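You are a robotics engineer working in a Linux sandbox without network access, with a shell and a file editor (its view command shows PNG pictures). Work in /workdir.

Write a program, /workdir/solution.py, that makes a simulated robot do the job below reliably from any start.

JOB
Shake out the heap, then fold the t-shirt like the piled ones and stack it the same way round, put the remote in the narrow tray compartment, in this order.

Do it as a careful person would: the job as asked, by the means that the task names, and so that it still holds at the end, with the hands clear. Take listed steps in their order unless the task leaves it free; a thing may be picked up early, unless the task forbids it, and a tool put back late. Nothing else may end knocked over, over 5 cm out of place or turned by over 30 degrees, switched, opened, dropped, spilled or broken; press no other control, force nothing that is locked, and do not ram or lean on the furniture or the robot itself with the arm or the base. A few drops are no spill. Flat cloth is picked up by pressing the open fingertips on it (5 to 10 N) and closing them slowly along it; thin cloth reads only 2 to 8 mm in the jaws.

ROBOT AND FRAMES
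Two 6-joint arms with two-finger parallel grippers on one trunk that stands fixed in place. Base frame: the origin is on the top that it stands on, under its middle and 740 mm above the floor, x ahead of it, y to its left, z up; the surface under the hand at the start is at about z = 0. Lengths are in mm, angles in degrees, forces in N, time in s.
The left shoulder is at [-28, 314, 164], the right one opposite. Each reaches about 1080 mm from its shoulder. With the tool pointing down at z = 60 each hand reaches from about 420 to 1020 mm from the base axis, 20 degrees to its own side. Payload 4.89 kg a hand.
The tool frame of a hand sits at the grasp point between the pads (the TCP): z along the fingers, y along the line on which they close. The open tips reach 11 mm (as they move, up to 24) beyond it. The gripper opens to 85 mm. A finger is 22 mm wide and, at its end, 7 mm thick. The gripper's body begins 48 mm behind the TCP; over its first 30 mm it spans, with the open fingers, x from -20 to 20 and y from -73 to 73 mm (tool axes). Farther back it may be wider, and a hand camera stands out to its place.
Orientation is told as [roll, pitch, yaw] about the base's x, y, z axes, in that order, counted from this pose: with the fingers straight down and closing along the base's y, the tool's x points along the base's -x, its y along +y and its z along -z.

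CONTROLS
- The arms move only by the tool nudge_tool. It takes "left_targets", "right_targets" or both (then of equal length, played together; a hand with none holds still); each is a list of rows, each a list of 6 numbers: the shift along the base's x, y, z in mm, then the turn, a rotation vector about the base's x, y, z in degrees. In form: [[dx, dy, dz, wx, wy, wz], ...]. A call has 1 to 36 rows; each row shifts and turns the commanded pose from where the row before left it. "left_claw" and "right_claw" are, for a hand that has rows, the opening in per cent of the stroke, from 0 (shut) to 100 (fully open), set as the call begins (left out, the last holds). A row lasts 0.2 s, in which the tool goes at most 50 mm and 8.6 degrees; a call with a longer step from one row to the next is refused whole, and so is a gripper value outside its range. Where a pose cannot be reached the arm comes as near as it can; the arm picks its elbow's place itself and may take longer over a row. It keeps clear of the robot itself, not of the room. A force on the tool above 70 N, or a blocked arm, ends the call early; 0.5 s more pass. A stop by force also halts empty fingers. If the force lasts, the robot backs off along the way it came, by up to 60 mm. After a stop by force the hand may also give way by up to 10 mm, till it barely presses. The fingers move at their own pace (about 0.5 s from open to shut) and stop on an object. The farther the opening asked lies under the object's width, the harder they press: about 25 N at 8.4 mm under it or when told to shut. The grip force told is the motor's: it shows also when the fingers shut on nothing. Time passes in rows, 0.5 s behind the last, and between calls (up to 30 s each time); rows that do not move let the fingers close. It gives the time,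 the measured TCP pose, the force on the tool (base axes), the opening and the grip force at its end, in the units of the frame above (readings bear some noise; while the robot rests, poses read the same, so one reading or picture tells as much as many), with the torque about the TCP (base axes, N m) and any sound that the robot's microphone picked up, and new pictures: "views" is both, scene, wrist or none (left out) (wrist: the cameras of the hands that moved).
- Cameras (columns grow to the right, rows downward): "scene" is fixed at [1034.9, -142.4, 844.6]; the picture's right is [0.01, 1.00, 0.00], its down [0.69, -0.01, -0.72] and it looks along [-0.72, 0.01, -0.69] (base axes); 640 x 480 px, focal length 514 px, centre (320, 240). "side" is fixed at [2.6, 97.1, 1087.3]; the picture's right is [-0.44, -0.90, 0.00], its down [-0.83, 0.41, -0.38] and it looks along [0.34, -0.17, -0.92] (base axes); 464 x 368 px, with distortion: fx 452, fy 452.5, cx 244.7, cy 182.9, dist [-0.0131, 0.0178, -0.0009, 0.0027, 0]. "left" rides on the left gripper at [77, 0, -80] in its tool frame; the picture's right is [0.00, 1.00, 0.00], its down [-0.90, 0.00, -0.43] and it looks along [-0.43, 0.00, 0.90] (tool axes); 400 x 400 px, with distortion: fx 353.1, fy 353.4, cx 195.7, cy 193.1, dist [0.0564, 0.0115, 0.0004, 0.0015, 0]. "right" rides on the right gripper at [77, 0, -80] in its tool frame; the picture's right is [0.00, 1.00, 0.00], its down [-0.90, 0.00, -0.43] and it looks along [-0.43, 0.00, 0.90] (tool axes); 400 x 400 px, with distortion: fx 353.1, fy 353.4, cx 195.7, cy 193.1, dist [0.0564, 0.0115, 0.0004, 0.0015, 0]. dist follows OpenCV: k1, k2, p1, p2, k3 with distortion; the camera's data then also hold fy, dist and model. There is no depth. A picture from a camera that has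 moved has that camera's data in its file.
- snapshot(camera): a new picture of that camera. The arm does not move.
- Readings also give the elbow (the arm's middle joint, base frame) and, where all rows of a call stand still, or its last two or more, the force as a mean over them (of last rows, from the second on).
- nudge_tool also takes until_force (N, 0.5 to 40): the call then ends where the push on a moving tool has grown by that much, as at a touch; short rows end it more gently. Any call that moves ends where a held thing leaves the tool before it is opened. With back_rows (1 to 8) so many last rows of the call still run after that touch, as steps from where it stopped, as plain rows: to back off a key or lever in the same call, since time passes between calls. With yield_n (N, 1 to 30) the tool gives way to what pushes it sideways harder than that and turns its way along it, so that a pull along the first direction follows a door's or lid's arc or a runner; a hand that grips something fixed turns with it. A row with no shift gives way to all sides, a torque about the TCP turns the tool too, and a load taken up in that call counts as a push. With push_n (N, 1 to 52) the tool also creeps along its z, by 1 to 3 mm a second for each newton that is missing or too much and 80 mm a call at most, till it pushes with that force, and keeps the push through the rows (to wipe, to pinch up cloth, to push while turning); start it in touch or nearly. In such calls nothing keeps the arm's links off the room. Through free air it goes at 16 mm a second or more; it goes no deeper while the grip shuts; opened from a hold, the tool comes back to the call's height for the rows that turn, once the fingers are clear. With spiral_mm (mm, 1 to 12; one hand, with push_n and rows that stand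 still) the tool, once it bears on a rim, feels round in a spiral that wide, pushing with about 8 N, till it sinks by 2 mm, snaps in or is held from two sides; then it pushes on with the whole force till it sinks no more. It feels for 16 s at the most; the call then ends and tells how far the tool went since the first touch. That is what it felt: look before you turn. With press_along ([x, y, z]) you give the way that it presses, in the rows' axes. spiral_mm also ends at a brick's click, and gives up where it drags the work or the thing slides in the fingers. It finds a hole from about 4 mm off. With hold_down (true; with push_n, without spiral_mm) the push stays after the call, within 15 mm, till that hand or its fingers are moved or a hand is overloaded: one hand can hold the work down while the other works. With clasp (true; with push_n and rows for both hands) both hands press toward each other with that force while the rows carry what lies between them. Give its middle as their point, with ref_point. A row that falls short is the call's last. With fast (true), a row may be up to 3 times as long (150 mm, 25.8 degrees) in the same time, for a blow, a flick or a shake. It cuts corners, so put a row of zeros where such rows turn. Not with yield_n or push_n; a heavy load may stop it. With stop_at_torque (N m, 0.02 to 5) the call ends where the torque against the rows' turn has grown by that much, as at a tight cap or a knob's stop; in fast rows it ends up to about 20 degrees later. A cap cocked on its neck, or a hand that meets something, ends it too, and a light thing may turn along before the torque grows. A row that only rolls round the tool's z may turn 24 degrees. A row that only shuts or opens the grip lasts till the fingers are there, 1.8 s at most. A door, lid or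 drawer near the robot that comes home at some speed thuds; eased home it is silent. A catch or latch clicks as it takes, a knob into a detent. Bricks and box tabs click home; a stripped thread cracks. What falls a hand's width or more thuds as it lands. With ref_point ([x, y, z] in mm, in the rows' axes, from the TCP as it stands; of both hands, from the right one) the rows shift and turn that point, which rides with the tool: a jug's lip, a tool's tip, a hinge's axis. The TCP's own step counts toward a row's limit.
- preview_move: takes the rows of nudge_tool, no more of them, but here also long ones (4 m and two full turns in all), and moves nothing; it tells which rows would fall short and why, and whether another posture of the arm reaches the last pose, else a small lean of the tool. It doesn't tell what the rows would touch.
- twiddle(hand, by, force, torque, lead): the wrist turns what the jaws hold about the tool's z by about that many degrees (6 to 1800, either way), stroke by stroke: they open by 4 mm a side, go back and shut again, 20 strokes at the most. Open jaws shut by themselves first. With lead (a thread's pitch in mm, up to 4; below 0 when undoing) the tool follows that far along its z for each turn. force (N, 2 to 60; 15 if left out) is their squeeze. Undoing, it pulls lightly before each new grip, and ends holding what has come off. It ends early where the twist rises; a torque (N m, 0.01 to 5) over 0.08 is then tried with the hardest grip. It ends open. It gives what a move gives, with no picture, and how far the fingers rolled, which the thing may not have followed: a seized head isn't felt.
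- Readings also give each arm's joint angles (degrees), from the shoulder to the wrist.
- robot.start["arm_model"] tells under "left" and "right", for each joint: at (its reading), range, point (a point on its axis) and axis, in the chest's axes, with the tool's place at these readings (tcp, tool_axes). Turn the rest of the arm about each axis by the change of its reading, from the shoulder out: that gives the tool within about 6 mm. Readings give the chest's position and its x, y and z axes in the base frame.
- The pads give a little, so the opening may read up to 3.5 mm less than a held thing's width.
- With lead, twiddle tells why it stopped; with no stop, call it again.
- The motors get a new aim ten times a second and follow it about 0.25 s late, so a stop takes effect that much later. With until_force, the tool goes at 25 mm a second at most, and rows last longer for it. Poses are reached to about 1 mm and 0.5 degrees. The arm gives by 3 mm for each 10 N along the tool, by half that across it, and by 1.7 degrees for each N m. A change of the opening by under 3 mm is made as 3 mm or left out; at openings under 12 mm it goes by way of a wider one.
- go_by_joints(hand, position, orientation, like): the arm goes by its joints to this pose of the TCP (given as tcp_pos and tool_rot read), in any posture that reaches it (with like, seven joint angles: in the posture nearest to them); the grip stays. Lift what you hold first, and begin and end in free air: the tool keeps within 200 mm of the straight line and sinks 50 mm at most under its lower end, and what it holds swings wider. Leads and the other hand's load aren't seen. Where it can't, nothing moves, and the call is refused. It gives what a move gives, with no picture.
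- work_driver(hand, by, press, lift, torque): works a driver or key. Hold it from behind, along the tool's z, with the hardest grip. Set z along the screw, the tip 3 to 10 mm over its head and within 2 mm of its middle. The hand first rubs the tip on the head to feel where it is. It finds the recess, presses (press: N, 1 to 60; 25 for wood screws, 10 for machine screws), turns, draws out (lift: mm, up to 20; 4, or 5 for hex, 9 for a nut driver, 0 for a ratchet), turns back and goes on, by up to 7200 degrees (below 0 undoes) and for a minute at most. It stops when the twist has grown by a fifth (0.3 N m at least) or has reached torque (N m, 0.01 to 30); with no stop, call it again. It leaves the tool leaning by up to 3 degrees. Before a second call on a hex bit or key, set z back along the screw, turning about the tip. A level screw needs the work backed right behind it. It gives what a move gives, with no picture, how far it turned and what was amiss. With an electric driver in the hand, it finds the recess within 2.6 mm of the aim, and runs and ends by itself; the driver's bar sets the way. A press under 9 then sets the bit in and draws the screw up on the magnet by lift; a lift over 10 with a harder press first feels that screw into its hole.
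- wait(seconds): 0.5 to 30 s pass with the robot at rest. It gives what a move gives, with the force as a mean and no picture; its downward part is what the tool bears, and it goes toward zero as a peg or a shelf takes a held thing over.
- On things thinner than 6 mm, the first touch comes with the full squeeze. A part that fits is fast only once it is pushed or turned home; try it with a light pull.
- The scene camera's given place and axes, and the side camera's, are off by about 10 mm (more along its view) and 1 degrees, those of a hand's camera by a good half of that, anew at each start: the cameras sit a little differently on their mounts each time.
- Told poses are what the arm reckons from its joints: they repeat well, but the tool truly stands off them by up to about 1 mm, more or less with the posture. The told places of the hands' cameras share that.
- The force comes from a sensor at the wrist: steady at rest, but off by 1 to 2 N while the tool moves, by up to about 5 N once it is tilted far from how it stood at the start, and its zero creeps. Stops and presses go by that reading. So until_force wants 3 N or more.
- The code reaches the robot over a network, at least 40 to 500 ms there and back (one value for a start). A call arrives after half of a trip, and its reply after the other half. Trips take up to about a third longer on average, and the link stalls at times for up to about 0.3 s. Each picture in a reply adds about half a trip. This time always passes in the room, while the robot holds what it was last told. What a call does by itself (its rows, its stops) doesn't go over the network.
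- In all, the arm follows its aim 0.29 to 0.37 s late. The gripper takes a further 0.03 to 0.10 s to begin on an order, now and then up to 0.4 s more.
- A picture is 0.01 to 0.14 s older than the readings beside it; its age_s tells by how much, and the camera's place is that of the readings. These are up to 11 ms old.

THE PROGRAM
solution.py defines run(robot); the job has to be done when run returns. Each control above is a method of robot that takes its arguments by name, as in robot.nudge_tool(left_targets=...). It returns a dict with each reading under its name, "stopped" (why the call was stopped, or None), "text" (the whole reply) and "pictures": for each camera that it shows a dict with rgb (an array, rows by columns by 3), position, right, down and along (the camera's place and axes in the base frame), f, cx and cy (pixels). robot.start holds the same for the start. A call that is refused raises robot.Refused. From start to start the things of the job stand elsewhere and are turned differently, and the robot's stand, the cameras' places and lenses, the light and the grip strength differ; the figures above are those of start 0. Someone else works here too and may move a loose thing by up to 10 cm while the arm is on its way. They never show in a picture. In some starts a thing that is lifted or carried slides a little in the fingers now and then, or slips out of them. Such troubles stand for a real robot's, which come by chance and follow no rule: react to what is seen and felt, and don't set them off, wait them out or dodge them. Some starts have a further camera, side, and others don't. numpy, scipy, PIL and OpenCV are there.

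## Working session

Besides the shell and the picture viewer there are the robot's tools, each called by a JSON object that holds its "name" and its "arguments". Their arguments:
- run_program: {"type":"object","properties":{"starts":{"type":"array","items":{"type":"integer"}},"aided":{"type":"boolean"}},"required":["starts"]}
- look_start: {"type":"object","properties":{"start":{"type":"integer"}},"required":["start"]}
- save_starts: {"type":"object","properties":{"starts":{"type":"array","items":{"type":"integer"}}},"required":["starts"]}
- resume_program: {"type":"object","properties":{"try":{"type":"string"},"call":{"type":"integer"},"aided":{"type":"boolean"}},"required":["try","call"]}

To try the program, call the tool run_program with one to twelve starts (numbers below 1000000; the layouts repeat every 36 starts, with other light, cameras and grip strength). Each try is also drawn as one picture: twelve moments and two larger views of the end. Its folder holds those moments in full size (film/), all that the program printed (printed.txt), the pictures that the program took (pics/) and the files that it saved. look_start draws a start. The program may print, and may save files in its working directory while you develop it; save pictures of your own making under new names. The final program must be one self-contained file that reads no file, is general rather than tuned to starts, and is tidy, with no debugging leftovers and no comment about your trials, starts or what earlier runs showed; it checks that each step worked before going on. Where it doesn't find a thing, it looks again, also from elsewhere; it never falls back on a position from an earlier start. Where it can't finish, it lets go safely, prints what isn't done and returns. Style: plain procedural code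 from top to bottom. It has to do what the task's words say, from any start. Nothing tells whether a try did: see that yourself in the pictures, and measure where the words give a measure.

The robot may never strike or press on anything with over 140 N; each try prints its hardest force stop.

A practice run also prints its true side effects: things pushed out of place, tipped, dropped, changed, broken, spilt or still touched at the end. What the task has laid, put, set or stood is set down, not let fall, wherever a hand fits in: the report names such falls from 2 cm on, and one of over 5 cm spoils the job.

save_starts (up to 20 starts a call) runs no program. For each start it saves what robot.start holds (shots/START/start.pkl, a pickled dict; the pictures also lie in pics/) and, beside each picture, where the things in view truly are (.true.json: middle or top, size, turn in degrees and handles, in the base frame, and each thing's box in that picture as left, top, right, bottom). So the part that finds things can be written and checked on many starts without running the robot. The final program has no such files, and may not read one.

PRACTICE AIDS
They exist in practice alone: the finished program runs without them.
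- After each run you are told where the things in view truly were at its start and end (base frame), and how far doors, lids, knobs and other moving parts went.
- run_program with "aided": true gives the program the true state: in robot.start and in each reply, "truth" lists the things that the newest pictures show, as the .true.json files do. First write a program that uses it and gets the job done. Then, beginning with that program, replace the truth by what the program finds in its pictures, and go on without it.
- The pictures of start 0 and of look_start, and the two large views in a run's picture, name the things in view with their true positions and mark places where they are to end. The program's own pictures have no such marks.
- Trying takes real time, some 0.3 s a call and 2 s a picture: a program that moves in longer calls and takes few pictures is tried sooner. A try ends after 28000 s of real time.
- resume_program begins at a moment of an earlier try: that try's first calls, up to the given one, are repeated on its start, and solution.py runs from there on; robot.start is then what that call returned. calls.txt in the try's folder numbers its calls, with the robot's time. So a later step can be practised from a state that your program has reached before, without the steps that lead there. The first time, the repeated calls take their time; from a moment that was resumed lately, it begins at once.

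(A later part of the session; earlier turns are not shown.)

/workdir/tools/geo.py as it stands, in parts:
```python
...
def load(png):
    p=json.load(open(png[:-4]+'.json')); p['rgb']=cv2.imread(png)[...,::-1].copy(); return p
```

```bash
cd /workdir && cat p/30_hands.py p/dev.py p/e8.py
```

```text
# ---------------------------------------------------------------- the hands

PINCH_OPENING = 36.0
PARKED = {"left": pose_at((430, 330), 300, -40, (0, 0)), "right": pose_at((450, -480), 330, 40, (0, 0))}


def tip_reach(width):
    """How far the fingertips stand beyond the TCP at this opening."""
    return np.sqrt(57.0 ** 2 - (width / 2 - 6) ** 2) - 32.7


def travel(goals, jaws=None, clear=130.0, then=None, **options):
    """Takes empty hands up, across and down to their goals, and on to the poses in then.
    Where they would be in each other's way they go in turn, or by way of their parking places."""
    best = None
    for order in ("together", "left", "right", "around"):
        ways = {}
        for hand, goal in goals.items():
            here = pose_now(hand)
            risen = pose_at(here, max(clear, here[2]), here[3])
            over = pose_at(goal, max(clear, goal[2]), goal[3]) if goal[2] < clear else goal
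            between = {"together": [], hand: [over], "around": [PARKED[hand]]}.get(order, [risen])
            ways[hand] = [risen] + between + [over, goal] + ([then[hand]] if then else [])
        paths = plan(ways, loose=True)
        room = room_for(paths).min()
        if best is None or room > best[0] + 3:
            best = room, paths
        if room > 26:
            break
    return follow(best[1], jaws, **options)


def pinch_options(hand, spot, closing, liked_yaw=None):
    """Poses that set the open fingertips on the table at the spot, closing along that bearing."""
    poses, costs = [], []
    yaw_now = pose_now(hand)[3]
    for twist in (0, -15, 15):
        side = heading(closing + twist + 90)
        for tilt in (0, -12, 12, -24, 24, -35, 35, -45, 45):
            sine, cosine = np.sin(np.radians(tilt)), np.cos(np.radians(tilt))
            xy = spot + side * (tip_reach(PINCH_OPENING) * sine - 6 * np.sign(tilt))
            z = tip_reach(PINCH_OPENING) * cosine + 11 * abs(sine)
            for turn in (-360, -180, 0, 180):
                yaw = (closing + 90) % 180 + twist + turn
                poses.append(pose_at(xy, z, yaw, side * tilt))
                turning = abs(yaw - yaw_now) / 180 if liked_yaw is None else ((yaw - liked_yaw) / 70) ** 2
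                costs.append(tilt ** 2 / 300 + twist ** 2 / 100 + turning)
    return np.array(poses), np.array(costs)


def press_down(goals, force=7.0):
    """Lowers the fingertips until each hand presses on the cloth or is at its goal."""
    pending = dict(goals)
    for _ in goals:
        paths = {hand: np.linspace(pose_now(hand), goal, 5)[1:] for hand, goal in pending.items()}
        stopped = play(paths, until_force=force)["stopped"] or ""
        pending = {hand: goal for hand, goal in pending.items() if hand not in stopped}
        if not stopped or not pending:
            break


def pinch(spots, force=7.0):
    """Pinches cloth off the table at {hand: (spot, bearing along which the jaws close)}."""
    goals, _ = best_poses({hand: pinch_options(hand, *spot) for hand, spot in spots.items()}, hover=40)
    travel({hand: shifted(goal, z=40) for hand, goal in goals.items()}, dict.fromkeys(goals, PINCH_OPENING),
           then={hand: shifted(goal, z=11) for hand, goal in goals.items()})
    press_down({hand: shifted(goal, z=-1) for hand, goal in goals.items()}, force)
    rest(goals, dict.fromkeys(goals, 0.0))
    note("shut")


import time as _time


def truth():
    t = state["reading"].get("truth") or []
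    for thing in t if isinstance(t, list) else t.get("things", []):
        if "teal" in thing["name"]:
            return thing


def note(tag=""):
    r = state["reading"]
    w = _time.time() - state.setdefault("wall", _time.time())
    print(tag, "t=%.1f w=%.0f" % (r["t"], w), *["%s %s F=%s o=%.1f g=%.0f" % (h[0], np.round(pose_now(h)).astype(int).tolist(), r[h + "_wrist_force"], r[h + "_opening"], r[h + "_grip_force"]) for h in HANDS], r["stopped"] or "", sep=" | ")
    t = truth()
    if t and r.get("pictures"):
        print("      own", [[int(v) for v in c] for c in t["own_corners"]], "neck", t["neck"], "open", t["lies_open"], "top", t["top_z"])


def photo(tag, y=-160):
    travel({"left": PARKED["left"], "right": pose_at((420, y), 450, 0, (25, 0))}, {"left": 30, "right": 85}, views="both")
    note(tag)
    return truth()


def pair(centre, z, angle, width, yaws):
    return {h: pose_at(np.array(centre) + SIDE[h] * heading(angle) * width / 2, z, yaws[h] + angle) for h in HANDS}


def carry(stations, **k):
    return move({h: [s[h] for s in stations] for h in HANDS}, **k)


def flip(point, normal, ends=0, lift=0.8):
    ways = {}
    for h in HANDS:
        here = pose_now(h)
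        r = (here[:2] - point) @ normal
        ways[h] = [pose_at(here[:2] - normal * r * (1 - np.cos(a)), here[2] + 9 * a / np.pi + max(40, lift * r) * np.sin(a), here[3]) for a in np.radians([50, 95, 140, 180])]
    move(ways, step=36, views="scene"); note("flipped")
    rest(HANDS, dict.fromkeys(HANDS, 20.0))
    move({h: [shifted(pose_now(h), -normal * 22, 12), shifted(pose_now(h), -normal * 30, 60)] for h in HANDS})


def run(robot):
    state.update(robot=robot, reading=robot.start)
    note("begin")
    pinch({"left": (np.array([197.0, 22]), 3, 90), "right": (np.array([491.0, 13]), 3, 90)})
    width = np.linalg.norm(pose_now("left")[:2] - pose_now("right")[:2]) + 20
    yaws = {h: pose_now(h)[3] - 180 for h in HANDS}
    carry([pair((360, -80), 200, 170, width, yaws), pair((430, -150), 450, 130, width, yaws), pair((470, -150), 470, 90, width, yaws)], views="scene"); note("up")
    base = {h: pose_now(h) for h in HANDS}
    flick = [(50, 50), (50, 50), (-20, -10), (-20, -10)] * 2 + [(0, 0)] * 3
    play({h: np.array([shifted(base[h], (dx, 0), dz) for dx, dz in flick]) for h in HANDS}, fast=True, views="scene"); note("shaken")
    carry([pair((620, -150), 420, 90, width, yaws), pair((560, -150), 330, 90, width, yaws), pair((400, -150), 170, 90, width, yaws), pair((260, -150), 50, 90, width, yaws), pair((205, -150), 30, 90, width, yaws)], views="scene"); note("laid")
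    rest(HANDS, dict.fromkeys(HANDS, 22.0))
    move({h: [pose_at(pose_now(h)[:2] + (0, SIDE[h] * 6), 70, pose_now(h)[3])] for h in HANDS})
    t = photo("flat")
    own = np.array(t["own_corners"])[:, :2]
    hem = own[:2][np.argsort(own[:2, 1])]; sleeve = own[2:][np.argsort(own[2:, 1])]
    u = unit(np.array(t["neck"][:2]) - hem.mean(0)); v = across(u); mid = hem.mean(0)
    for k, s in ((1, 1), (0, -1)):
        spots = [(hem[k] - 3 * u, bearing(v)), (sleeve[k] - 8 * u, bearing(v))]
        best = min(({"left": spots[i], "right": spots[1 - i]} for i in (0, 1)), key=lambda d: best_poses({h: pinch_options(h, *d[h]) for h in HANDS})[1])
        pinch(best)
        flip(mid + s * 93 * v, s * v)
        photo("side")
```

```bash
cd /workdir && cat p/e9.py p/e10.py; cat tools/dry.py tools/geo.py tools/ov.py tools/last.sh; cat /tmp/d.py
```

```text
def photo(tag, y=-160):
    travel({"left": PARKED["left"], "right": pose_at((420, y), 450, 0, (25, 0))}, {"left": 30, "right": 85}, views="both")
    note(tag)
    return truth()


def run(robot):
    state.update(robot=robot, reading=robot.start)
    note("begin")
    u = np.array([0.993, -0.12]); v = across(u)
    pinch({"left": (np.array([190.0, -101]), bearing(u)), "right": (np.array([162.0, -224]), bearing(u))})
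    collar = np.array([545.0, -201])
    ways = {}
    for h in HANDS:
        here = pose_now(h)
        r = ((collar - here[:2]) @ u - 55) / 2
        ways[h] = [pose_at(here[:2] + u * r * (1 - np.cos(a)), here[2] + 28 * a / np.pi + 0.8 * r * np.sin(a), here[3]) for a in np.radians([40, 70, 100, 130, 155, 180])]
        ways[h][-1][4:] = 35 * u + SIDE[h] * 20 * v
    move(ways, step=36, views="scene"); note("crossed")
    rest(HANDS, dict.fromkeys(HANDS, 22.0))
    move({h: [shifted(pose_now(h), u * 25, 20), shifted(pose_now(h), u * 40, 70)] for h in HANDS})
    photo("bundle")
def pair(centre, z, angle, width, yaws, lean=FREE):
    return {h: pose_at(np.array(centre) + SIDE[h] * heading(angle) * width / 2, z, yaws[h] + angle, lean) for h in HANDS}


def carry(stations, **k):
    return move({h: [s[h] for s in stations] for h in HANDS}, **k)


def inspect():
    travel({"left": pose_at((390, 265), 330, 0, (25, 0)), "right": PARKED["right"]}, {"left": 85, "right": 30}, views="both")
    note("end")


def run(robot):
    global PINCH_OPENING
    state.update(robot=robot, reading=robot.start)
    note("begin")
    PINCH_OPENING = 46.0
    a, b = np.array([348.0, -91]), np.array([322.0, -268])
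    v = unit(a - b); u = -across(v)
    pinch({"left": (a - 20 * v + 14 * u, bearing(u), -90), "right": (b + 20 * v + 14 * u, bearing(u), 90)})
    width = np.linalg.norm(pose_now("left")[:2] - pose_now("right")[:2]) + 4
    ang = bearing(v)
    yaws = {h: pose_now(h)[3] - ang for h in HANDS}
    mid = (a + b) / 2
    carry([pair(mid + 50 * u, 150, ang, width, yaws), pair(mid + 130 * u, 250, ang, width, yaws), pair(mid + 130 * u + (0, 30), 300, ang, width, yaws)], views="scene"); note("up")
    robot.snapshot(camera="side")
    carry([pair((330, 150), 310, 88, width, yaws), pair((200, 274), 300, 88, width, yaws)], views="scene"); note("over")
    carry([pair((235, 273), 245, 88, width, yaws), pair((320, 270), 180, 88, width, yaws), pair((385, 267), 115, 88, width, yaws), pair((408, 266), 80, 88, width, yaws)], step=36, views="scene"); note("laid")
    rest(HANDS, dict.fromkeys(HANDS, 30.0))
    move({h: [shifted(pose_now(h), (8, 0), 70)] for h in HANDS})
    inspect()
"""Kinematic dry run of solution.py: reports unreachable rows and small gaps."""
import sys,pickle,json,os
G={}; exec(open('/workdir/src/base.py').read()+open('/workdir/src/kin.py').read(),G)
import numpy as np
from scipy.spatial.transform import Rotation
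class Robot:
    class Refused(Exception): pass
    def __init__(s,start=0,poses=None,truth=None,lim=15):
        d=pickle.load(open(f'/workdir/shots/{start}/start.pkl','rb')); s.d=d; s.lim=lim
        G['S']['arms']=d['arm_model'];G['S']['chest']=np.array(d['chest position'])
        s.q={h:np.array(d[h+'_joint angles'])[G['JOINTS']] for h in('left','right')}
        s.o={'left':85,'right':85}; s.t=0; s.n=0; s.truth=truth
        for h,(p,r) in (poses or {}).items():
            _,_,p0,r0=G['arm_chain'](h,s.q[h]); w=Rotation.from_matrix(r@r0.T).as_rotvec()
            for i in range(1,11): s.q[h]=G['joints_for'](h,p0+(np.array(p)-p0)*i/10,Rotation.from_rotvec(w*i/10).as_matrix()@r0,s.q[h])
        s.start=s.reply()
    def reply(s):
        r=dict(s.d); r['t']=s.t
        for h,q in s.q.items():
            _,_,p,R=G['arm_chain'](h,q)
            r[h+'_tcp_pos']=p.round(1).tolist(); r[h+'_tool_rot']=Rotation.from_matrix(R@G['DOWN']).as_euler('xyz',degrees=True).round(1).tolist()
            r[h+'_opening']=max(s.o[h],4.0); r[h+'_joint angles']=list(np.insert(q,2,0)); r[h+'_grip_force']=25.0*(s.o[h]==0)
        if s.truth: r['truth']=s.truth
        return r
    def snapshot(s,camera): return s.reply()
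    def wait(s,seconds): s.t+=seconds; return s.reply()
    def nudge_tool(s,**a):
        s.n+=1
        rows={h:a[h+'_targets'] for h in s.q if a.get(h+'_targets')}
        cur={h:G['arm_chain'](h,s.q[h])[2:] for h in rows}; worst={}; stopped=None
        for h in rows:
            if a.get(h+'_claw') is not None: s.o[h]=a[h+'_claw']*0.85
        n=len(list(rows.values())[0]); assert 1<=n<=36; k=3 if a.get('fast') else 1
        for i in range(n):
            for h in rows:
                row=np.array(rows[h][i]); assert np.linalg.norm(row[:3])<=50*k and np.linalg.norm(row[3:])<=8.6*k,(s.n,row)
                cur[h]=(cur[h][0]+row[:3],Rotation.from_rotvec(row[3:],degrees=True).as_matrix()@cur[h][1])
                q=G['joints_for'](h,*cur[h],s.q[h])
                if q is None: worst.setdefault(h+' unreachable',(-99,cur[h][0].round()))
                else: s.q[h]=q
            b={h:G['arm_balls'](h,s.q[h],s.o[h]) for h in s.q}
            g={h+' '+k2:(v,h) for h in rows for k2,v in G['room_gaps'](b[h]).items()}; g['arms']=(G['gap'](b['left'],b['right']),list(rows)[0])
            for k2,(v,h) in g.items():
                if v<s.lim and v<worst.get(k2,(99,))[0]: worst[k2]=(round(float(v)),cur[h][0].round())
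            if a.get('until_force') and i>=1: stopped='the force on the tool changed by as much as was asked'; break
        s.t+=0.2*n+0.8
        if worst: print('  !! call',s.n,worst)
        r=s.reply(); r['stopped']=stopped; return r
import numpy as np, cv2, json, pickle
def project(p, P):
    P=np.asarray(P,float); d=P-np.asarray(p['position'],float)
    x=d@np.asarray(p['right'],float); y=d@np.asarray(p['down'],float); z=d@np.asarray(p['along'],float)
    z=np.where(z<1,np.nan,z)
    x=x/z;y=y/z
    if p.get('dist') is not None:
        k1,k2,p1,p2,k3=p['dist']; r2=x*x+y*y; rad=1+k1*r2+k2*r2**2+k3*r2**3
        x,y=x*rad+2*p1*x*y+p2*(r2+2*x*x), y*rad+p1*(r2+2*y*y)+2*p2*x*y
    return np.stack([p['cx']+p['f']*x,p['cy']+p.get('fy',p['f'])*y],-1)
def ortho(p,x0=-300,x1=800,y0=-800,y1=600,z=0,s=1.5,grid=True):
    xs=np.arange(x0,x1,s);ys=np.arange(y0,y1,s)
    X,Y=np.meshgrid(xs,ys,indexing='ij')
    uv=np.nan_to_num(project(p,np.stack([X,Y,X*0+z],-1)),nan=-9).astype(np.float32)
    im=cv2.remap(p['rgb'],uv[...,0],uv[...,1],cv2.INTER_LINEAR)[...,::-1].copy()
    if grid:
        for x in range(int(np.ceil(x0/100))*100,x1,100):
            r=int((x-x0)/s); im[r]=(im[r]*0.6+100*0.4); cv2.putText(im,str(x),(2,r-2),0,0.4,(0,255,255),1)
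        for y in range(int(np.ceil(y0/100))*100,y1,100):
            c=int((y-y0)/s); im[:,c]=(im[:,c]*0.6+100*0.4); cv2.putText(im,str(y),(c+2,im.shape[0]-4),0,0.4,(0,255,255),1)
    return im
def load(png):
    p=json.load(open(png[:-4]+'.json')); p['rgb']=cv2.imread(png)[...,::-1].copy(); return p
import sys; sys.path.insert(0,'/workdir/tools')
import geo, mont, cv2
# ov.py z x0 x1 y0 y1 files...
z,x0,x1,y0,y1=map(int,sys.argv[1:6]); ims=[]
for f in sys.argv[6:]:
    ims.append(geo.ortho(geo.load(f),x0,x1,y0,y1,z,(y1-y0)/560) if 'scene' not in f else cv2.imread(f))
mont.mont(ims,'/workdir/viz/a.png',3,560,[f[-28:] for f in sys.argv[6:]])
#!/bin/bash
# last.sh [cols] [w] [pattern]
d=$(ls -d /workdir/runs/*/ | tail -1); cd $d/pics
python3 /workdir/tools/mont.py /workdir/viz/a.png ${1:-5} ${2:-400} $(ls *.png | grep -v '^000_' | grep -E "${3:-.}" | tail -20)
import sys; sys.path.insert(0,'/workdir/tools')
import dry, numpy as np
G=dry.G
M={}; exec(open('/workdir/solution.py').read(),M)
r=dry.Robot(0,{'left':([450,250,350],G['tool'](-90)),'right':([380,-160,500],G['tool'](0,25))},truth=[{'name':'teal','own_corners':[[200,0,0],[200,-300,0],[510,70,0],[510,-370,0]],'neck':[570,-150,0],'lies_open':1,'top_z':1}],lim=25)
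M['run'](r)
```

```bash
cd /workdir && ls runs && for r in runs/*; do echo $r $(ls $r/pics | grep png | grep -E 'right|left' | tr '\n' ' '); done; ls src; cat tools/mont.py
```

```text
003_start0
004_start0
004_start1
004_start3
004_start4
005_start0
006_start0
007_start0
008_start0
009_start0
010_start0
011_start0
012_start0
runs/003_start0 000_left.png 000_right.png 001_left.png 001_right.png 003_right.png 004_right.png 005_right.png 011_right.png
runs/004_start0 000_left.png 000_right.png 008_left.png 014_right.png
runs/004_start1 000_left.png 000_right.png 008_left.png 014_right.png
runs/004_start3 000_left.png 000_right.png 008_left.png 014_right.png
runs/004_start4 000_left.png 000_right.png 008_left.png 014_right.png
runs/005_start0 017_right.png 019_right.png 026_left.png 026_right.png
runs/006_start0 025_left.png 025_right.png 027_left.png 028_right.png 030_left.png 030_right.png 038_right.png
runs/007_start0 043_right.png 045_left.png 047_right.png 048_left.png 048_right.png 056_right.png 058_left.png 059_right.png 061_left.png 061_right.png 067_right.png
runs/008_start0 072_right.png 076_left.png 077_right.png 078_left.png 078_right.png 084_left.png 084_right.png 088_left.png
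runs/009_start0 073_right.png 075_left.png 077_right.png 078_left.png 078_right.png 079_left.png 079_right.png 080_left.png 080_right.png 081_left.png 081_right.png 084_left.png 084_right.png 088_left.png
runs/010_start0 044_right.png 049_left.png 049_right.png 055_left.png 055_right.png 060_left.png 060_right.png 064_left.png 064_right.png 069_left.png 069_right.png 073_left.png 073_right.png
runs/011_start0 079_left.png 079_right.png 088_left.png 088_right.png
runs/012_start0 091_left.png 091_right.png 103_left.png 103_right.png
base.py
e1.py
e2.py
e3.py
e4.py
e5.py
e6.py
e7.py
kin.py
import sys, numpy as np, cv2
def mont(files, out, cols=3, w=640, labels=None):
    ims=[]
    for i,f in enumerate(files):
        im=cv2.imread(f) if isinstance(f,str) else f
        if im is None: im=np.zeros((10,10,3),np.uint8)
        s=w/im.shape[1]; im=cv2.resize(im,None,fx=s,fy=s,interpolation=cv2.INTER_AREA if s<1 else cv2.INTER_CUBIC)
        t=labels[i] if labels else (f[-28:] if isinstance(f,str) else str(i))
        cv2.putText(im,t,(3,14),0,0.45,(0,0,0),3);cv2.putText(im,t,(3,14),0,0.45,(0,255,255),1)
        ims.append(im)
    h=max(i.shape[0] for i in ims); rows=(len(ims)+cols-1)//cols
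    M=np.zeros((rows*h,cols*w,3),np.uint8)
    for k,im in enumerate(ims):
        M[k//cols*h:k//cols*h+im.shape[0],k%cols*w:k%cols*w+im.shape[1]]=im[:,:w]
    cv2.imwrite(out,M)
if __name__=='__main__':
    mont(sys.argv[4:],sys.argv[1],int(sys.argv[2]),int(sys.argv[3]))
```

```bash
cd /workdir && for r in 007 008 009 010 011 012; do echo == $r; cat runs/${r}_*/printed.txt | cut -c1-260; done; python3 -c "
import json
d=json.load(open('shots/0/pics/000_scene.true.json'))
for t in (d if isinstance(d,list) else d['things']): print(json.dumps(t)[:600])
"
```

```text
== 007
begin | t=78.9 wall=0 | l p=[449.7, 249.2, 349.3] r=[-0.1, 0.4, -90.3] F=[-0.1, 0.2, -0.7] o=24.9 g=0 | r p=[379.7, -159.9, 499.1] r=[0.1, 25.0, -0.1] F=[-1.1, -0.7, -1.7] o=85.1 g=0
   own [[492, 9, 7], [192, 33, 21], [163, -286, 7], [575, -243, -52]] neck [394.0, -332.0, 2.0] open 0.83 top 27.0 ctr [366.0, -158.0, 5.0]
stopped: stopped in row 4 (left hand): the force on the tool changed by as much as was asked; the commanded pose now lies on the row's line, as far along as the tool got
stopped: stopped in row 4 (right hand): the force on the tool changed by as much as was asked; the commanded pose now lies on the row's line, as far along as the tool got
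touch | t=85.5 wall=30 | l p=[432.3, 29.2, 28.5] r=[-0.2, -0.2, -84.4] F=[-0.6, 0.3, 1.7] o=33.6 g=0 | r p=[464.5, -306.7, 25.9] r=[0.1, 0.4, 95.3] F=[-0.2, 0.3, 3.2] o=34.0 g=1
shut | t=91.2 wall=75 | l p=[432.4, 28.9, 28.9] r=[-0.2, -0.3, -84.4] F=[-0.8, 0.4, 2.9] o=6.5 g=2 | r p=[464.1, -306.9, 27.0] r=[0.1, 0.5, 95.3] F=[-1.2, 0.0, 3.9] o=6.8 g=4
t: 91.2
left_tcp_pos: [432.4, 28.9, 28.9]
left_tool_rot: [-0.2, -0.3, -84.4]
left_wrist_force: [-0.8, 0.4, 2.9]
left_mean force: [-0.81, 0.27, 2.77]
left_torque: [-0.07, 0.0, -0.01]
left_opening: 6.5
left_grip_force: 2.1
left_joint angles: [31.9, 21.6, 0.0, 115.6, 137.3, 89.7, -52.5]
left_elbow: [189.2, 331.1, 558.9]
right_tcp_pos: [464.1, -306.9, 27.0]
right_tool_rot: [0.1, 0.5, 95.3]
right_wrist_force: [-1.2, 0.0, 3.9]
right_mean force: [-1.25, 0.03, 4.28]
right_torque: [0.0, -0.02, -0.01]
right_opening: 6.8
right_grip_force: 4.5
right_joint angles: [-2.7, 8.8, 0.0, 134.6, 143.3, 90.5, -98.0]
right_elbow: [125.0, -416.0, 584.1]
left joints allow a turn about the tool's z of: [120.0, -220.0]
right joints allow a turn about the tool's z of: [270.0, -70.0]
chest position: [-0.0, 0.2, 164.1]
chest axes: [[1.0, 0.0, 0.0001], [0.0, 1.0, 0.0], [-0.0001, 0.0, 1.0]]
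lifted | t=93.6 wall=93 | l p=[312.3, 18.1, 173.8] r=[-0.1, 0.2, -84.4] F=[0.4, 0.0, -0.7] o=2.9 g=24 | r p=[343.9, -317.7, 172.9] r=[0.1, -0.2, 95.3] F=[0.1, 0.8, -0.5] o=4.0 g=25
   own [[345, -29, 132], [201, 44, 18], [163, -285, 6], [374, -280, 13]] neck [331.0, -350.0, 79.0] open 0.43 top 168.0 ctr [302.0, -167.0, 61.0]
laid | t=95.9 wall=110 | l p=[436.7, 29.2, 24.5] r=[-45.4, -0.4, -84.5] F=[-3.0, -1.8, 8.9] o=2.5 g=24 | r p=[468.8, -307.2, 24.9] r=[45.4, -0.5, 95.6] F=[-4.9, -1.7, 10.3] o=3.6 g=25
   own [[448, -5, 14], [201, 48, 16], [163, -285, 6], [383, -269, 1]] neck [398.0, -347.0, 2.0] open 0.65 top 31.0 ctr [345.0, -163.0, 8.0]
side | t=104.4 wall=144 | l p=[449.0, 229.3, 330.1] r=[0.1, 0.1, -89.9] F=[0.2, -0.2, -1.0] o=19.6 g=0 | r p=[390.4, -160.8, 429.1] r=[0.1, 25.0, 0.0] F=[-0.4, -0.9, -1.4] o=85.1 g=0
   own [[461, 0, 25], [201, 47, 16], [163, -285, 6], [384, -269, 1]] neck [397.0, -348.0, 2.0] open 0.71 top 29.0 ctr [346.0, -163.0, 8.0]
stopped: stopped in row 4 (left hand): the force on the tool changed by as much as was asked; the commanded pose now lies on the row's line, as far along as the tool got
stopped: stopped in row 4 (right hand): the force on the tool changed by as much as was asked; the commanded pose now lies on the row's line, as far along as the tool got
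touch | t=110.8 wall=166 | l p=[260.7, 12.4, 26.1] r=[-0.1, -0.1, -84.4] F=[0.4, 0.0, 0.6] o=34.4 g=0 | r p=[293.0, -329.7, 27.3] r=[0.5, 25.2, 95.5] F=[-0.5, 1.0, 4.0] o=34.0 g=0
shut | t=116.5 wall=201 | l p=[261.0, 11.9, 26.7] r=[-0.1, -0.1, -84.4] F=[0.4, 0.3, 2.4] o=2.5 g=25 | r p=[293.3, -329.2, 28.0] r=[0.7, 25.1, 95.6] F=[-0.4, 0.7, 5.2] o=3.2 g=5
t: 116.5
left_tcp_pos: [261.0, 11.9, 26.7]
left_tool_rot: [-0.1, -0.1, -84.4]
left_wrist_force: [0.4, 0.3, 2.4]
left_mean force: [0.35, 0.37, 2.31]
left_torque: [-0.03, 0.05, 0.01]
left_opening: 2.5
left_grip_force: 24.9
left_joint angles: [46.6, 12.8, 0.0, 129.4, 142.3, 89.9, -37.8]
left_elbow: [120.1, 347.0, 578.1]
right_tcp_pos: [293.3, -329.2, 28.0]
right_tool_rot: [0.7, 25.1, 95.6]
right_wrist_force: [-0.4, 0.7, 5.2]
right_mean force: [-0.02, 0.93, 5.06]
right_torque: [0.0, 0.0, -0.02]
right_opening: 3.2
right_grip_force: 5.1
right_joint angles: [13.8, -5.8, 0.0, 153.6, 143.2, 114.7, -80.7]
right_elbow: [17.1, -423.1, 587.0]
left joints allow a turn about the tool's z of: [130.0, -210.0]
right joints allow a turn about the tool's z of: [250.0, -90.0]
chest position: [-0.0, 0.2, 164.1]
chest axes: [[1.0, 0.0, 0.0001], [0.0, 1.0, 0.0], [-0.0001, 0.0, 1.0]]
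lifted | t=118.7 wall=217 | l p=[380.2, 24.0, 174.0] r=[-0.1, -0.1, -84.4] F=[-0.6, 0.0, -0.9] o=2.5 g=25 | r p=[412.6, -319.1, 173.6] r=[0.1, 25.1, 95.5] F=[0.1, 0.8, 1.2] o=3.2 g=5
   own [[459, 8, 27], [364, 56, 93], [367, -272, 29], [383, -269, 1]] neck [420.0, -347.0, 53.0] open 0.3 top 163.0 ctr [402.0, -161.0, 50.0]
laid | t=121.1 wall=235 | l p=[256.3, 12.3, 29.8] r=[0.2, 0.0, -84.4] F=[0.3, 0.4, -0.1] o=2.5 g=25 | r p=[289.0, -329.9, 30.0] r=[0.0, 25.1, 95.4] F=[1.1, 0.6, 1.8] o=3.2 g=4
   own [[463, 9, 28], [301, 45, 12], [365, -273, 11], [384, -269, 1]] neck [381.0, -350.0, 2.0] open 0.53 top 32.0 ctr [367.0, -165.0, 10.0]
side | t=128.1 wall=253 | l p=[450.2, 229.4, 330.1] r=[-0.1, 0.2, -90.2] F=[0.3, -0.2, -0.5] o=20.3 g=0 | r p=[391.0, -160.1, 429.3] r=[0.1, 25.1, 0.3] F=[-0.7, -0.7, -1.6] o=85.1 g=0
   own [[463, 9, 28], [302, 47, 11], [366, -272, 11], [384, -269, 1]] neck [381.0, -349.0, 2.0] open 0.53 top 33.0 ctr [368.0, -165.0, 10.0]
== 008
begin | t=128.1 wall=0 | l p=[450.2, 229.3, 330.2] r=[-0.1, 0.2, -90.2] F=[0.3, -0.2, -0.5] o=20.3 g=0 | r p=[390.9, -160.1, 429.4] r=[0.1, 25.1, 0.3] F=[-0.7, -0.7, -1.6] o=85.1 g=0
   own [[463, 9, 28], [302, 47, 11], [366, -272, 11], [384, -269, 1]] neck [381.0, -349.0, 2.0] open 0.53 top 33.0 ctr [368.0, -165.0, 10.0]
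stopped: stopped in row 4 (left hand): the force on the tool changed by as much as was asked; the commanded pose now lies on the row's line, as far along as the tool got
stopped: stopped in row 4 (right hand): the force on the tool changed by as much as was asked; the commanded pose now lies on the row's line, as far along as the tool got
touch | t=138.2 wall=31 | l p=[276.5, -150.6, 26.5] r=[0.0, -10.0, 5.0] F=[0.0, 0.5, 0.9] o=36.5 g=0 | r p=[433.9, -135.8, 27.6] r=[0.0, -9.8, -175.0] F=[-0.6, 0.0, 2.7] o=36.5 g=0
shut | t=144.0 wall=89 | l p=[276.8, -150.6, 27.9] r=[0.0, -10.1, 5.0] F=[0.0, 0.4, 2.9] o=4.8 g=5 | r p=[433.8, -135.6, 28.9] r=[0.0, -9.6, -175.0] F=[-1.3, -0.1, 5.3] o=6.5 g=19
lifted | t=146.6 wall=134 | l p=[295.4, -149.9, 298.6] r=[0.0, -10.0, 5.0] F=[0.2, 0.1, -0.7] o=4.4 g=4 | r p=[453.6, -136.5, 298.0] r=[-0.1, -10.0, -175.0] F=[-0.3, -0.3, -1.5] o=5.5 g=17
   own [[486, -124, 102], [298, -126, 75], [359, -146, 117], [398, -124, 118]] neck [392.0, -164.0, 73.0] open 0.14 top 291.0 ctr [382.0, -142.0, 177.0]
over | t=151.8 wall=183 | l p=[199.1, 353.9, 294.5] r=[-50.3, -6.7, -84.1] F=[0.7, -1.2, -2.4] o=4.0 g=4 | r p=[192.5, 194.6, 294.7] r=[50.7, -6.5, 80.3] F=[-1.0, -1.8, -3.5] o=4.8 g=16
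   own [[162, 165, 94], [208, 369, 79], [211, 305, 113], [198, 228, 122]] neck [170.0, 242.0, 78.0] open 0.13 top 291.0 ctr [184.0, 262.0, 179.0]
half | t=154.0 wall=205 | l p=[302.8, 349.8, 169.3] r=[-50.7, -6.1, -84.6] F=[0.2, -1.5, -1.6] o=4.0 g=3 | r p=[297.6, 190.0, 170.4] r=[50.2, -6.5, 80.4] F=[-1.2, -1.9, -3.2] o=4.8 g=15
   own [[192, 167, 19], [211, 350, 45], [206, 312, 58], [215, 233, 63]] neck [165.0, 249.0, 28.0] open 0.21 top 165.0 ctr [234.0, 261.0, 82.0]
down | t=156.3 wall=236 | l p=[412.6, 346.2, 72.4] r=[-50.2, -6.1, -84.2] F=[-0.2, -0.7, -1.6] o=4.0 g=4 | r p=[407.2, 185.9, 72.2] r=[50.4, -6.5, 80.0] F=[-2.5, -1.5, -2.1] o=4.8 g=16
   own [[209, 175, 52], [224, 350, 53], [241, 306, 61], [259, 226, 71]] neck [203.0, 256.0, 49.0] open 0.3 top 95.0 ctr [295.0, 260.0, 65.0]
end | t=163.5 wall=261 | l p=[380.3, 260.2, 330.1] r=[0.1, 25.0, 0.1] F=[0.5, -0.8, -1.4] o=85.1 g=0 | r p=[450.6, -149.5, 329.9] r=[0.2, 0.3, 59.7] F=[0.1, 0.4, -0.4] o=18.1 g=0
   own [[207, 175, 50], [223, 350, 52], [239, 306, 61], [257, 226, 71]] neck [202.0, 256.0, 47.0] open 0.3 top 93.0 ctr [293.0, 260.0, 65.0]
== 009
begin | t=128.1 wall=0 | l p=[450.2, 229.3, 330.2] r=[-0.1, 0.2, -90.2] F=[0.3, -0.2, -0.5] o=20.3 g=0 | r p=[390.9, -160.1, 429.4] r=[0.1, 25.1, 0.3] F=[-0.7, -0.7, -1.6] o=85.1 g=0
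   own [[463, 9, 28], [302, 47, 11], [366, -272, 11], [384, -269, 1]] neck [381.0, -349.0, 2.0] open 0.53 top 33.0 ctr [368.0, -165.0, 10.0]
touch | t=135.9 wall=8 | l p=[255.7, -149.5, 48.6] r=[-42.3, 1.2, 94.8] F=[0.0, 2.6, 0.6] o=46.4 g=0 | r p=[465.7, -133.1, 44.4] r=[60.1, -0.1, 94.7] F=[-0.9, -1.6, -2.4] o=46.0 g=0
touch | t=137.4 wall=10 | l p=[255.7, -149.5, 48.6] r=[-42.3, 1.2, 94.8] F=[0.0, 2.2, 0.5] o=46.4 g=0 | r p=[465.8, -133.3, 38.3] r=[60.1, -0.1, 94.7] F=[-0.9, -1.9, -2.7] o=46.0 g=0
h ((np.float64(9.982240814299418), np.float64(36.33462797503867)), (np.float64(19.297845253807836), np.float64(36.83370313100404)))
in1 | t=138.8 wall=16 | l p=[274.8, -148.2, 48.3] r=[-43.2, -0.2, 94.7] F=[0.1, 1.8, 0.0] o=46.4 g=0 | r p=[446.2, -135.1, 38.0] r=[60.1, -0.1, 94.7] F=[-0.6, -1.5, -3.2] o=46.4 g=0
in2 | t=140.2 wall=25 | l p=[296.9, -145.9, 48.2] r=[-42.7, -0.3, 95.2] F=[-0.1, 2.1, 0.1] o=46.4 g=0 | r p=[423.9, -137.3, 37.7] r=[60.1, -0.1, 95.2] F=[-0.5, -1.6, -2.9] o=46.4 g=0
shut | t=141.6 wall=35 | l p=[297.0, -145.7, 47.9] r=[-42.8, -0.3, 95.2] F=[-0.2, 2.2, -0.1] o=0.0 g=20 | r p=[424.0, -137.4, 37.7] r=[60.1, 0.0, 95.2] F=[-0.4, -2.1, -3.3] o=3.6 g=25
up | t=142.8 wall=44 | l p=[288.9, -149.5, 79.6] r=[-43.2, 0.3, 95.2] F=[-0.1, 2.5, -0.6] o=0.0 g=20 | r p=[422.1, -137.4, 79.8] r=[60.1, 0.0, 95.2] F=[-1.7, -1.7, -4.1] o=3.6 g=25
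   own [[461, -8, 28], [304, 46, 11], [365, -271, 11], [384, -266, 1]] neck [390.0, -343.0, 2.0] open 0.5 top 78.0 ctr [364.0, -164.0, 18.0]
lifted | t=145.1 wall=61 | l p=[371.8, -76.4, 291.4] r=[-42.9, 0.0, 59.8] F=[-0.2, 1.8, -1.4] o=0.0 g=20 | r p=[487.4, -143.1, 290.2] r=[59.6, 0.0, 59.8] F=[-1.6, -2.1, -5.6] o=3.6 g=25
   own [[520, -144, 99], [475, -55, 2], [416, -166, 7], [423, -140, 120]] neck [474.0, -165.0, 79.0] open 0.15 top 288.0 ctr [458.0, -138.0, 144.0]
over | t=149.6 wall=96 | l p=[202.5, 340.4, 290.2] r=[-43.3, 54.9, -2.1] F=[1.0, -0.6, -3.7] o=0.0 g=21 | r p=[197.6, 206.9, 289.8] r=[60.4, 55.2, -1.9] F=[-0.9, -2.4, -5.6] o=3.6 g=24
   own [[210, 183, 90], [282, 205, 48], [189, 202, 27], [201, 233, 143]] neck [148.0, 198.0, 105.0] open 0.12 top 303.0 ctr [197.0, 221.0, 159.0]
down | t=150.6 wall=107 | l p=[205.8, 340.4, 281.6] r=[-43.2, 55.0, -2.2] F=[0.3, -0.2, -3.0] o=0.0 g=20 | r p=[205.3, 207.1, 272.0] r=[60.6, 55.1, -1.3] F=[-1.3, -2.7, -5.3] o=3.6 g=24
   own [[205, 188, 71], [282, 205, 49], [187, 195, 30], [196, 236, 126]] neck [144.0, 197.0, 90.0] open 0.13 top 286.0 ctr [196.0, 222.0, 143.0]
end | t=158.2 wall=152 | l p=[379.8, 258.9, 330.6] r=[0.1, 24.9, 0.0] F=[0.1, -1.2, -0.6] o=85.1 g=0 | r p=[450.5, -149.6, 330.3] r=[0.2, 0.0, 0.0] F=[-0.3, 0.6, -0.3] o=17.7 g=0
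   own [[324, -79, 2], [364, 44, 1], [278, 46, 3], [293, -1, 22]] neck [285.0, -60.0, 8.0] open 0.19 top 134.0 ctr [309.0, -17.0, 36.0]
== 010
begin | t=78.9 w=-0 | l [450, 249, 349, -90, 0, 0] F=[-0.1, 0.2, -0.7] o=24.9 g=0 | r [380, -160, 499, 0, 25, 0] F=[-1.1, -0.7, -1.7] o=85.1 g=0 | 
      own [[492, 9, 7], [192, 33, 21], [163, -286, 7], [575, -243, -52]] neck [394.0, -332.0, 2.0] open 0.83 top 27.0
touch | t=89.1 w=38 | l [197, 22, 26, 93, 0, 0] F=[0.0, 0.0, 2.2] o=35.9 g=0 | r [491, 13, 29, 93, 0, 0] F=[-0.9, -0.4, 1.5] o=35.9 g=0 | stopped in row 4 (left hand): the force on the tool changed by as much as was asked; the commanded pose now lies on the ro
shut | t=90.4 w=52 | l [198, 22, 27, 93, 0, 0] F=[0.7, 0.3, 5.0] o=2.9 g=25 | r [491, 14, 30, 93, 0, 0] F=[-1.9, 0.3, 3.0] o=4.0 g=25 | 
      own [[492, 10, 3], [198, 33, 21], [163, -286, 7], [574, -243, -52]] neck [394.0, -332.0, 2.0] open 0.83 top 27.0
up | t=95.3 w=96 | l [469, 6, 468, 3, 0, 0] F=[-0.7, -3.5, -0.6] o=2.9 g=25 | r [471, -306, 468, 3, 0, 0] F=[0.3, 3.9, -0.4] o=4.0 g=25 | 
      own [[468, -307, 440], [482, 6, 463], [472, 42, 151], [472, -333, 157]] neck [462.0, -191.0, 81.0] open 0.15 top 463.0
shaken | t=98.4 w=119 | l [469, 6, 468, 3, 0, 0] F=[0.2, -3.2, -0.8] o=2.9 g=25 | r [470, -306, 467, 3, 0, 0] F=[-0.4, 3.3, -0.3] o=4.0 g=24 | 
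      own [[468, -306, 439], [482, 6, 464], [503, 20, 146], [529, -317, 166]] neck [494.0, -188.0, 80.0] open 0.15 top 464.0
laid | t=103.3 w=154 | l [206, 4, 31, 3, 0, 0] F=[0.7, -6.3, 2.4] o=2.9 g=24 | r [206, -306, 33, 3, 13, 23] F=[2.2, 6.0, 6.8] o=4.0 g=25 | 
      own [[199, -317, 9], [218, 4, 27], [476, 38, 9], [425, -362, 39]] neck [543.0, -204.0, 2.0] open 0.8 top 39.0
flat | t=109.8 w=187 | l [430, 330, 300, -40, 0, 0] F=[0.2, -0.1, -0.7] o=30.0 g=0 | r [420, -160, 449, 0, 25, 0] F=[-0.7, -0.6, -1.4] o=85.1 g=0 | 
      own [[174, -305, 7], [242, -11, 35], [469, 38, 9], [425, -362, 39]] neck [542.0, -204.0, 2.0] open 0.81 top 39.0
touch | t=116.9 w=210 | l [461, 38, 25, -8, 0, 0] F=[0.4, 0.3, 6.5] o=36.5 g=1 | r [239, -10, 27, -8, 0, 0] F=[0.2, -0.5, 2.9] o=36.5 g=1 | 
shut | t=118.2 w=221 | l [462, 38, 26, -8, 0, 0] F=[-1.0, -1.7, 9.1] o=2.9 g=25 | r [239, -10, 28, -8, 0, 0] F=[-0.1, -0.9, 5.2] o=2.5 g=25 | 
      own [[160, -281, 5], [243, -10, 19], [468, 36, 2], [414, -350, 34]] neck [539.0, -194.0, 2.0] open 0.82 top 34.0
flipped | t=122.3 w=248 | l [424, -230, 31, -8, 0, -1] F=[0.3, 0.3, 1.0] o=2.9 g=25 | r [224, -124, 36, -8, -13, 0] F=[0.2, 1.3, 1.7] o=2.5 g=25 | 
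      own [[160, -281, 4], [230, -124, 29], [429, -231, 7], [414, -350, 34]] neck [540.0, -195.0, 2.0] open 0.61 top 47.0
side | t=129.0 w=271 | l [429, 330, 300, -40, 0, 0] F=[0.5, 0.1, -0.2] o=30.0 g=0 | r [420, -159, 451, 0, 24, 0] F=[-0.9, -0.5, -1.9] o=85.1 g=0 | 
      own [[160, -281, 5], [223, -146, 17], [428, -241, 11], [414, -350, 34]] neck [540.0, -195.0, 2.0] open 0.61 top 53.0
touch | t=139.0 w=294 | l [179, -305, 27, -187, 35, -5] F=[1.2, -1.2, 6.3] o=36.5 g=0 | r [425, -360, 28, 7, 35, 4] F=[-0.7, -0.6, 1.3] o=35.9 g=0 | 
shut | t=140.2 w=303 | l [179, -305, 28, -187, 35, -5] F=[0.7, 1.2, 9.8] o=2.1 g=25 | r [424, -360, 29, 7, 35, 4] F=[-0.8, -0.5, 2.8] o=4.8 g=25 | 
      own [[149, -293, 2], [220, -155, 17], [427, -248, 10], [415, -359, 8]] neck [537.0, -200.0, 2.0] open 0.61 top 53.0
flipped | t=142.8 w=324 | l [194, -193, 34, -188, 13, 0] F=[0.1, -1.5, 2.8] o=2.1 g=24 | r [445, -206, 36, 7, 20, 11] F=[-0.4, -1.1, 0.7] o=4.8 g=25 | 
      own [[167, -189, 17], [220, -155, 17], [427, -245, 11], [442, -208, 14]] neck [538.0, -200.0, 2.0] open 0.45 top 53.0
side | t=150.6 w=355 | l [430, 329, 300, -40, 0, 0] F=[-0.1, 0.0, -0.6] o=30.0 g=0 | r [420, -160, 450, 0, 25, 0] F=[-0.7, -0.6, -1.9] o=85.1 g=0 | 
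      own [[161, -197, 20], [220, -156, 17], [426, -247, 10], [434, -180, 26]] neck [538.0, -200.0, 2.0] open 0.46 top 53.0
== 011
begin | t=150.6 w=-0 | l [430, 329, 300, -40, 0, 0] F=[-0.1, 0.0, -0.6] o=30.0 g=0 | r [420, -160, 450, 0, 25, 0] F=[-0.7, -0.6, -1.9] o=85.1 g=0 | 
      own [[161, -197, 20], [220, -156, 17], [426, -247, 10], [434, -180, 26]] neck [538.0, -200.0, 2.0] open 0.46 top 53.0
shut | t=159.8 w=46 | l [192, -93, 35, -97, 4, 35] F=[0.8, 0.3, 2.1] o=2.1 g=24 | r [163, -220, 32, 98, -4, 24] F=[1.5, 0.9, 6.2] o=3.2 g=25 | 
crossed | t=165.8 w=95 | l [498, -131, 62, -97, 37, 16] F=[0.3, -1.3, -1.8] o=2.1 g=25 | r [481, -259, 59, 98, 32, -24] F=[-1.1, -1.3, -2.8] o=3.2 g=25 | 
      own [[487, -239, 57], [452, -179, 19], [418, -243, 8], [424, -173, 19]] neck [529.0, -193.0, 2.0] open 0.25 top 74.0
bundle | t=172.9 w=124 | l [430, 330, 301, -40, 0, 0] F=[0.4, -0.1, -0.3] o=30.0 g=0 | r [420, -160, 449, 0, 25, 0] F=[-0.7, -0.6, -1.7] o=84.7 g=0 | 
      own [[521, -239, 7], [458, -180, 20], [419, -243, 8], [425, -173, 20]] neck [529.0, -193.0, 2.0] open 0.25 top 74.0
== 012
begin | t=172.9 w=-0 | l [430, 330, 300, -40, 0, 0] F=[0.4, -0.1, -0.3] o=30.0 g=0 | r [420, -160, 449, 0, 25, 0] F=[-0.7, -0.6, -1.7] o=84.7 g=0 | 
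      own [[521, -239, 7], [458, -180, 20], [419, -243, 8], [425, -173, 20]] neck [529.0, -193.0, 2.0] open 0.25 top 74.0
shut | t=182.4 w=50 | l [361, -110, 34, -98, 3, 24] F=[0.0, -0.2, 3.6] o=8.0 g=25 | r [340, -249, 32, 82, -2, -12] F=[1.6, 0.9, 9.5] o=8.4 g=23 | 
up | t=185.2 w=79 | l [473, -98, 298, -98, 6, 11] F=[-0.6, -1.6, -1.4] o=7.2 g=25 | r [452, -239, 296, 82, 0, -22] F=[-0.2, 0.5, -3.0] o=7.2 g=20 | 
      own [[465, -200, 105], [509, -84, 85], [446, -208, 181], [483, -147, 213]] neck [461.0, -145.0, 88.0] open 0.12 top 303.0
over | t=188.6 w=109 | l [203, 346, 299, -92, 39, 23] F=[0.4, -2.5, -3.0] o=6.8 g=25 | r [196, 201, 300, 88, 0, -23] F=[0.3, 1.1, -1.5] o=7.2 g=20 | 
      own [[215, 243, 109], [222, 357, 88], [193, 233, 184], [218, 299, 221]] neck [224.0, 298.0, 99.0] open 0.11 top 307.0
laid | t=191.8 w=153 | l [410, 337, 82, -92, 14, 0] F=[-1.6, -4.2, 4.3] o=6.8 g=25 | r [406, 194, 82, 88, -13, -23] F=[-1.4, 2.9, 1.9] o=7.6 g=22 | 
      own [[264, 228, 56], [244, 378, 37], [318, 234, 76], [358, 299, 51]] neck [239.0, 288.0, 47.0] open 0.25 top 88.0
end | t=198.8 w=190 | l [391, 265, 330, 0, 25, 0] F=[-0.2, -1.0, -1.0] o=85.1 g=0 | r [451, -480, 330, 40, 0, 0] F=[-0.3, 0.5, -0.3] o=30.4 g=0 | 
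      own [[262, 229, 55], [244, 379, 36], [314, 235, 77], [357, 299, 51]] neck [237.0, 290.0, 47.0] open 0.27 top 85.0
{"name": "teal t-shirt", "centre": [351.0, -204.0, 32.0], "corners": [[455.0, -206.0, 11.0], [301.0, -90.0, 12.0], [242.0, -184.0, 5.0], [424.0, -301.0, 4.0]], "top_z": 108.0, "own_corners": [[436.0, -189.0, 2.0], [359.0, -208.0, 1.0], [303.0, -106.0, 1.0], [408.0, -278.0, 1.0]], "lies_open": 0.2, "neck": [261.0, -177.0, 2.0], "box": [246, 249, 351, 340]}
{"name": "remote", "centre": [447.0, -530.0, 13.0], "size": [110.0, 40.0, 25.0], "yaw": 69.0, "tilt": 0, "foot_top_z": [0.0, 25.0], "box": [96, 320, 156, 355]}
{"name": "narrow tray compartment", "top": [474.0, 258.0, 4.0], "size": [220.0, 70.0], "yaw": 87.0}
{"name": "folded t-shirt", "centre": [305.0, 270.0, 35.0], "size": [189.0, 229.0, 21.0], "yaw": 88.0, "tilt": 0, "foot_top_z": [25.0, 46.0], "box": [473, 232, 581, 312]}
{"name": "show tray", "centre": [339.0, 265.0, 12.0], "size": [235.0, 350.0, 24.0], "yaw": 87.0, "tilt": 0, "foot_top_z": [0.0, 24.0], "box": [454, 225, 612, 365]}
{"name": "folded t-shirt", "centre": [298.0, 271.0, 14.0], "size": [189.0, 229.0, 21.0], "yaw": 86.0, "tilt": 0, "foot_top_z": [2.0, 26.0], "box": [470, 241, 573, 317]}
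```

```bash
cd /workdir && python3 tools/mont.py viz/a.png 4 400 runs/003_start0/pics/001_right.png runs/003_start0/pics/001_left.png runs/004_start1/pics/014_right.png runs/004_start3/pics/014_right.png runs/005_start0/pics/026_right.png runs/006_start0/pics/038_right.png runs/010_start0/pics/055_right.png runs/010_start0/pics/064_right.png runs/010_start0/pics/073_right.png runs/011_start0/pics/088_right.png runs/012_start0/pics/103_left.png runs/012_start0/pics/103_right.png
```

```text
(no output)
```

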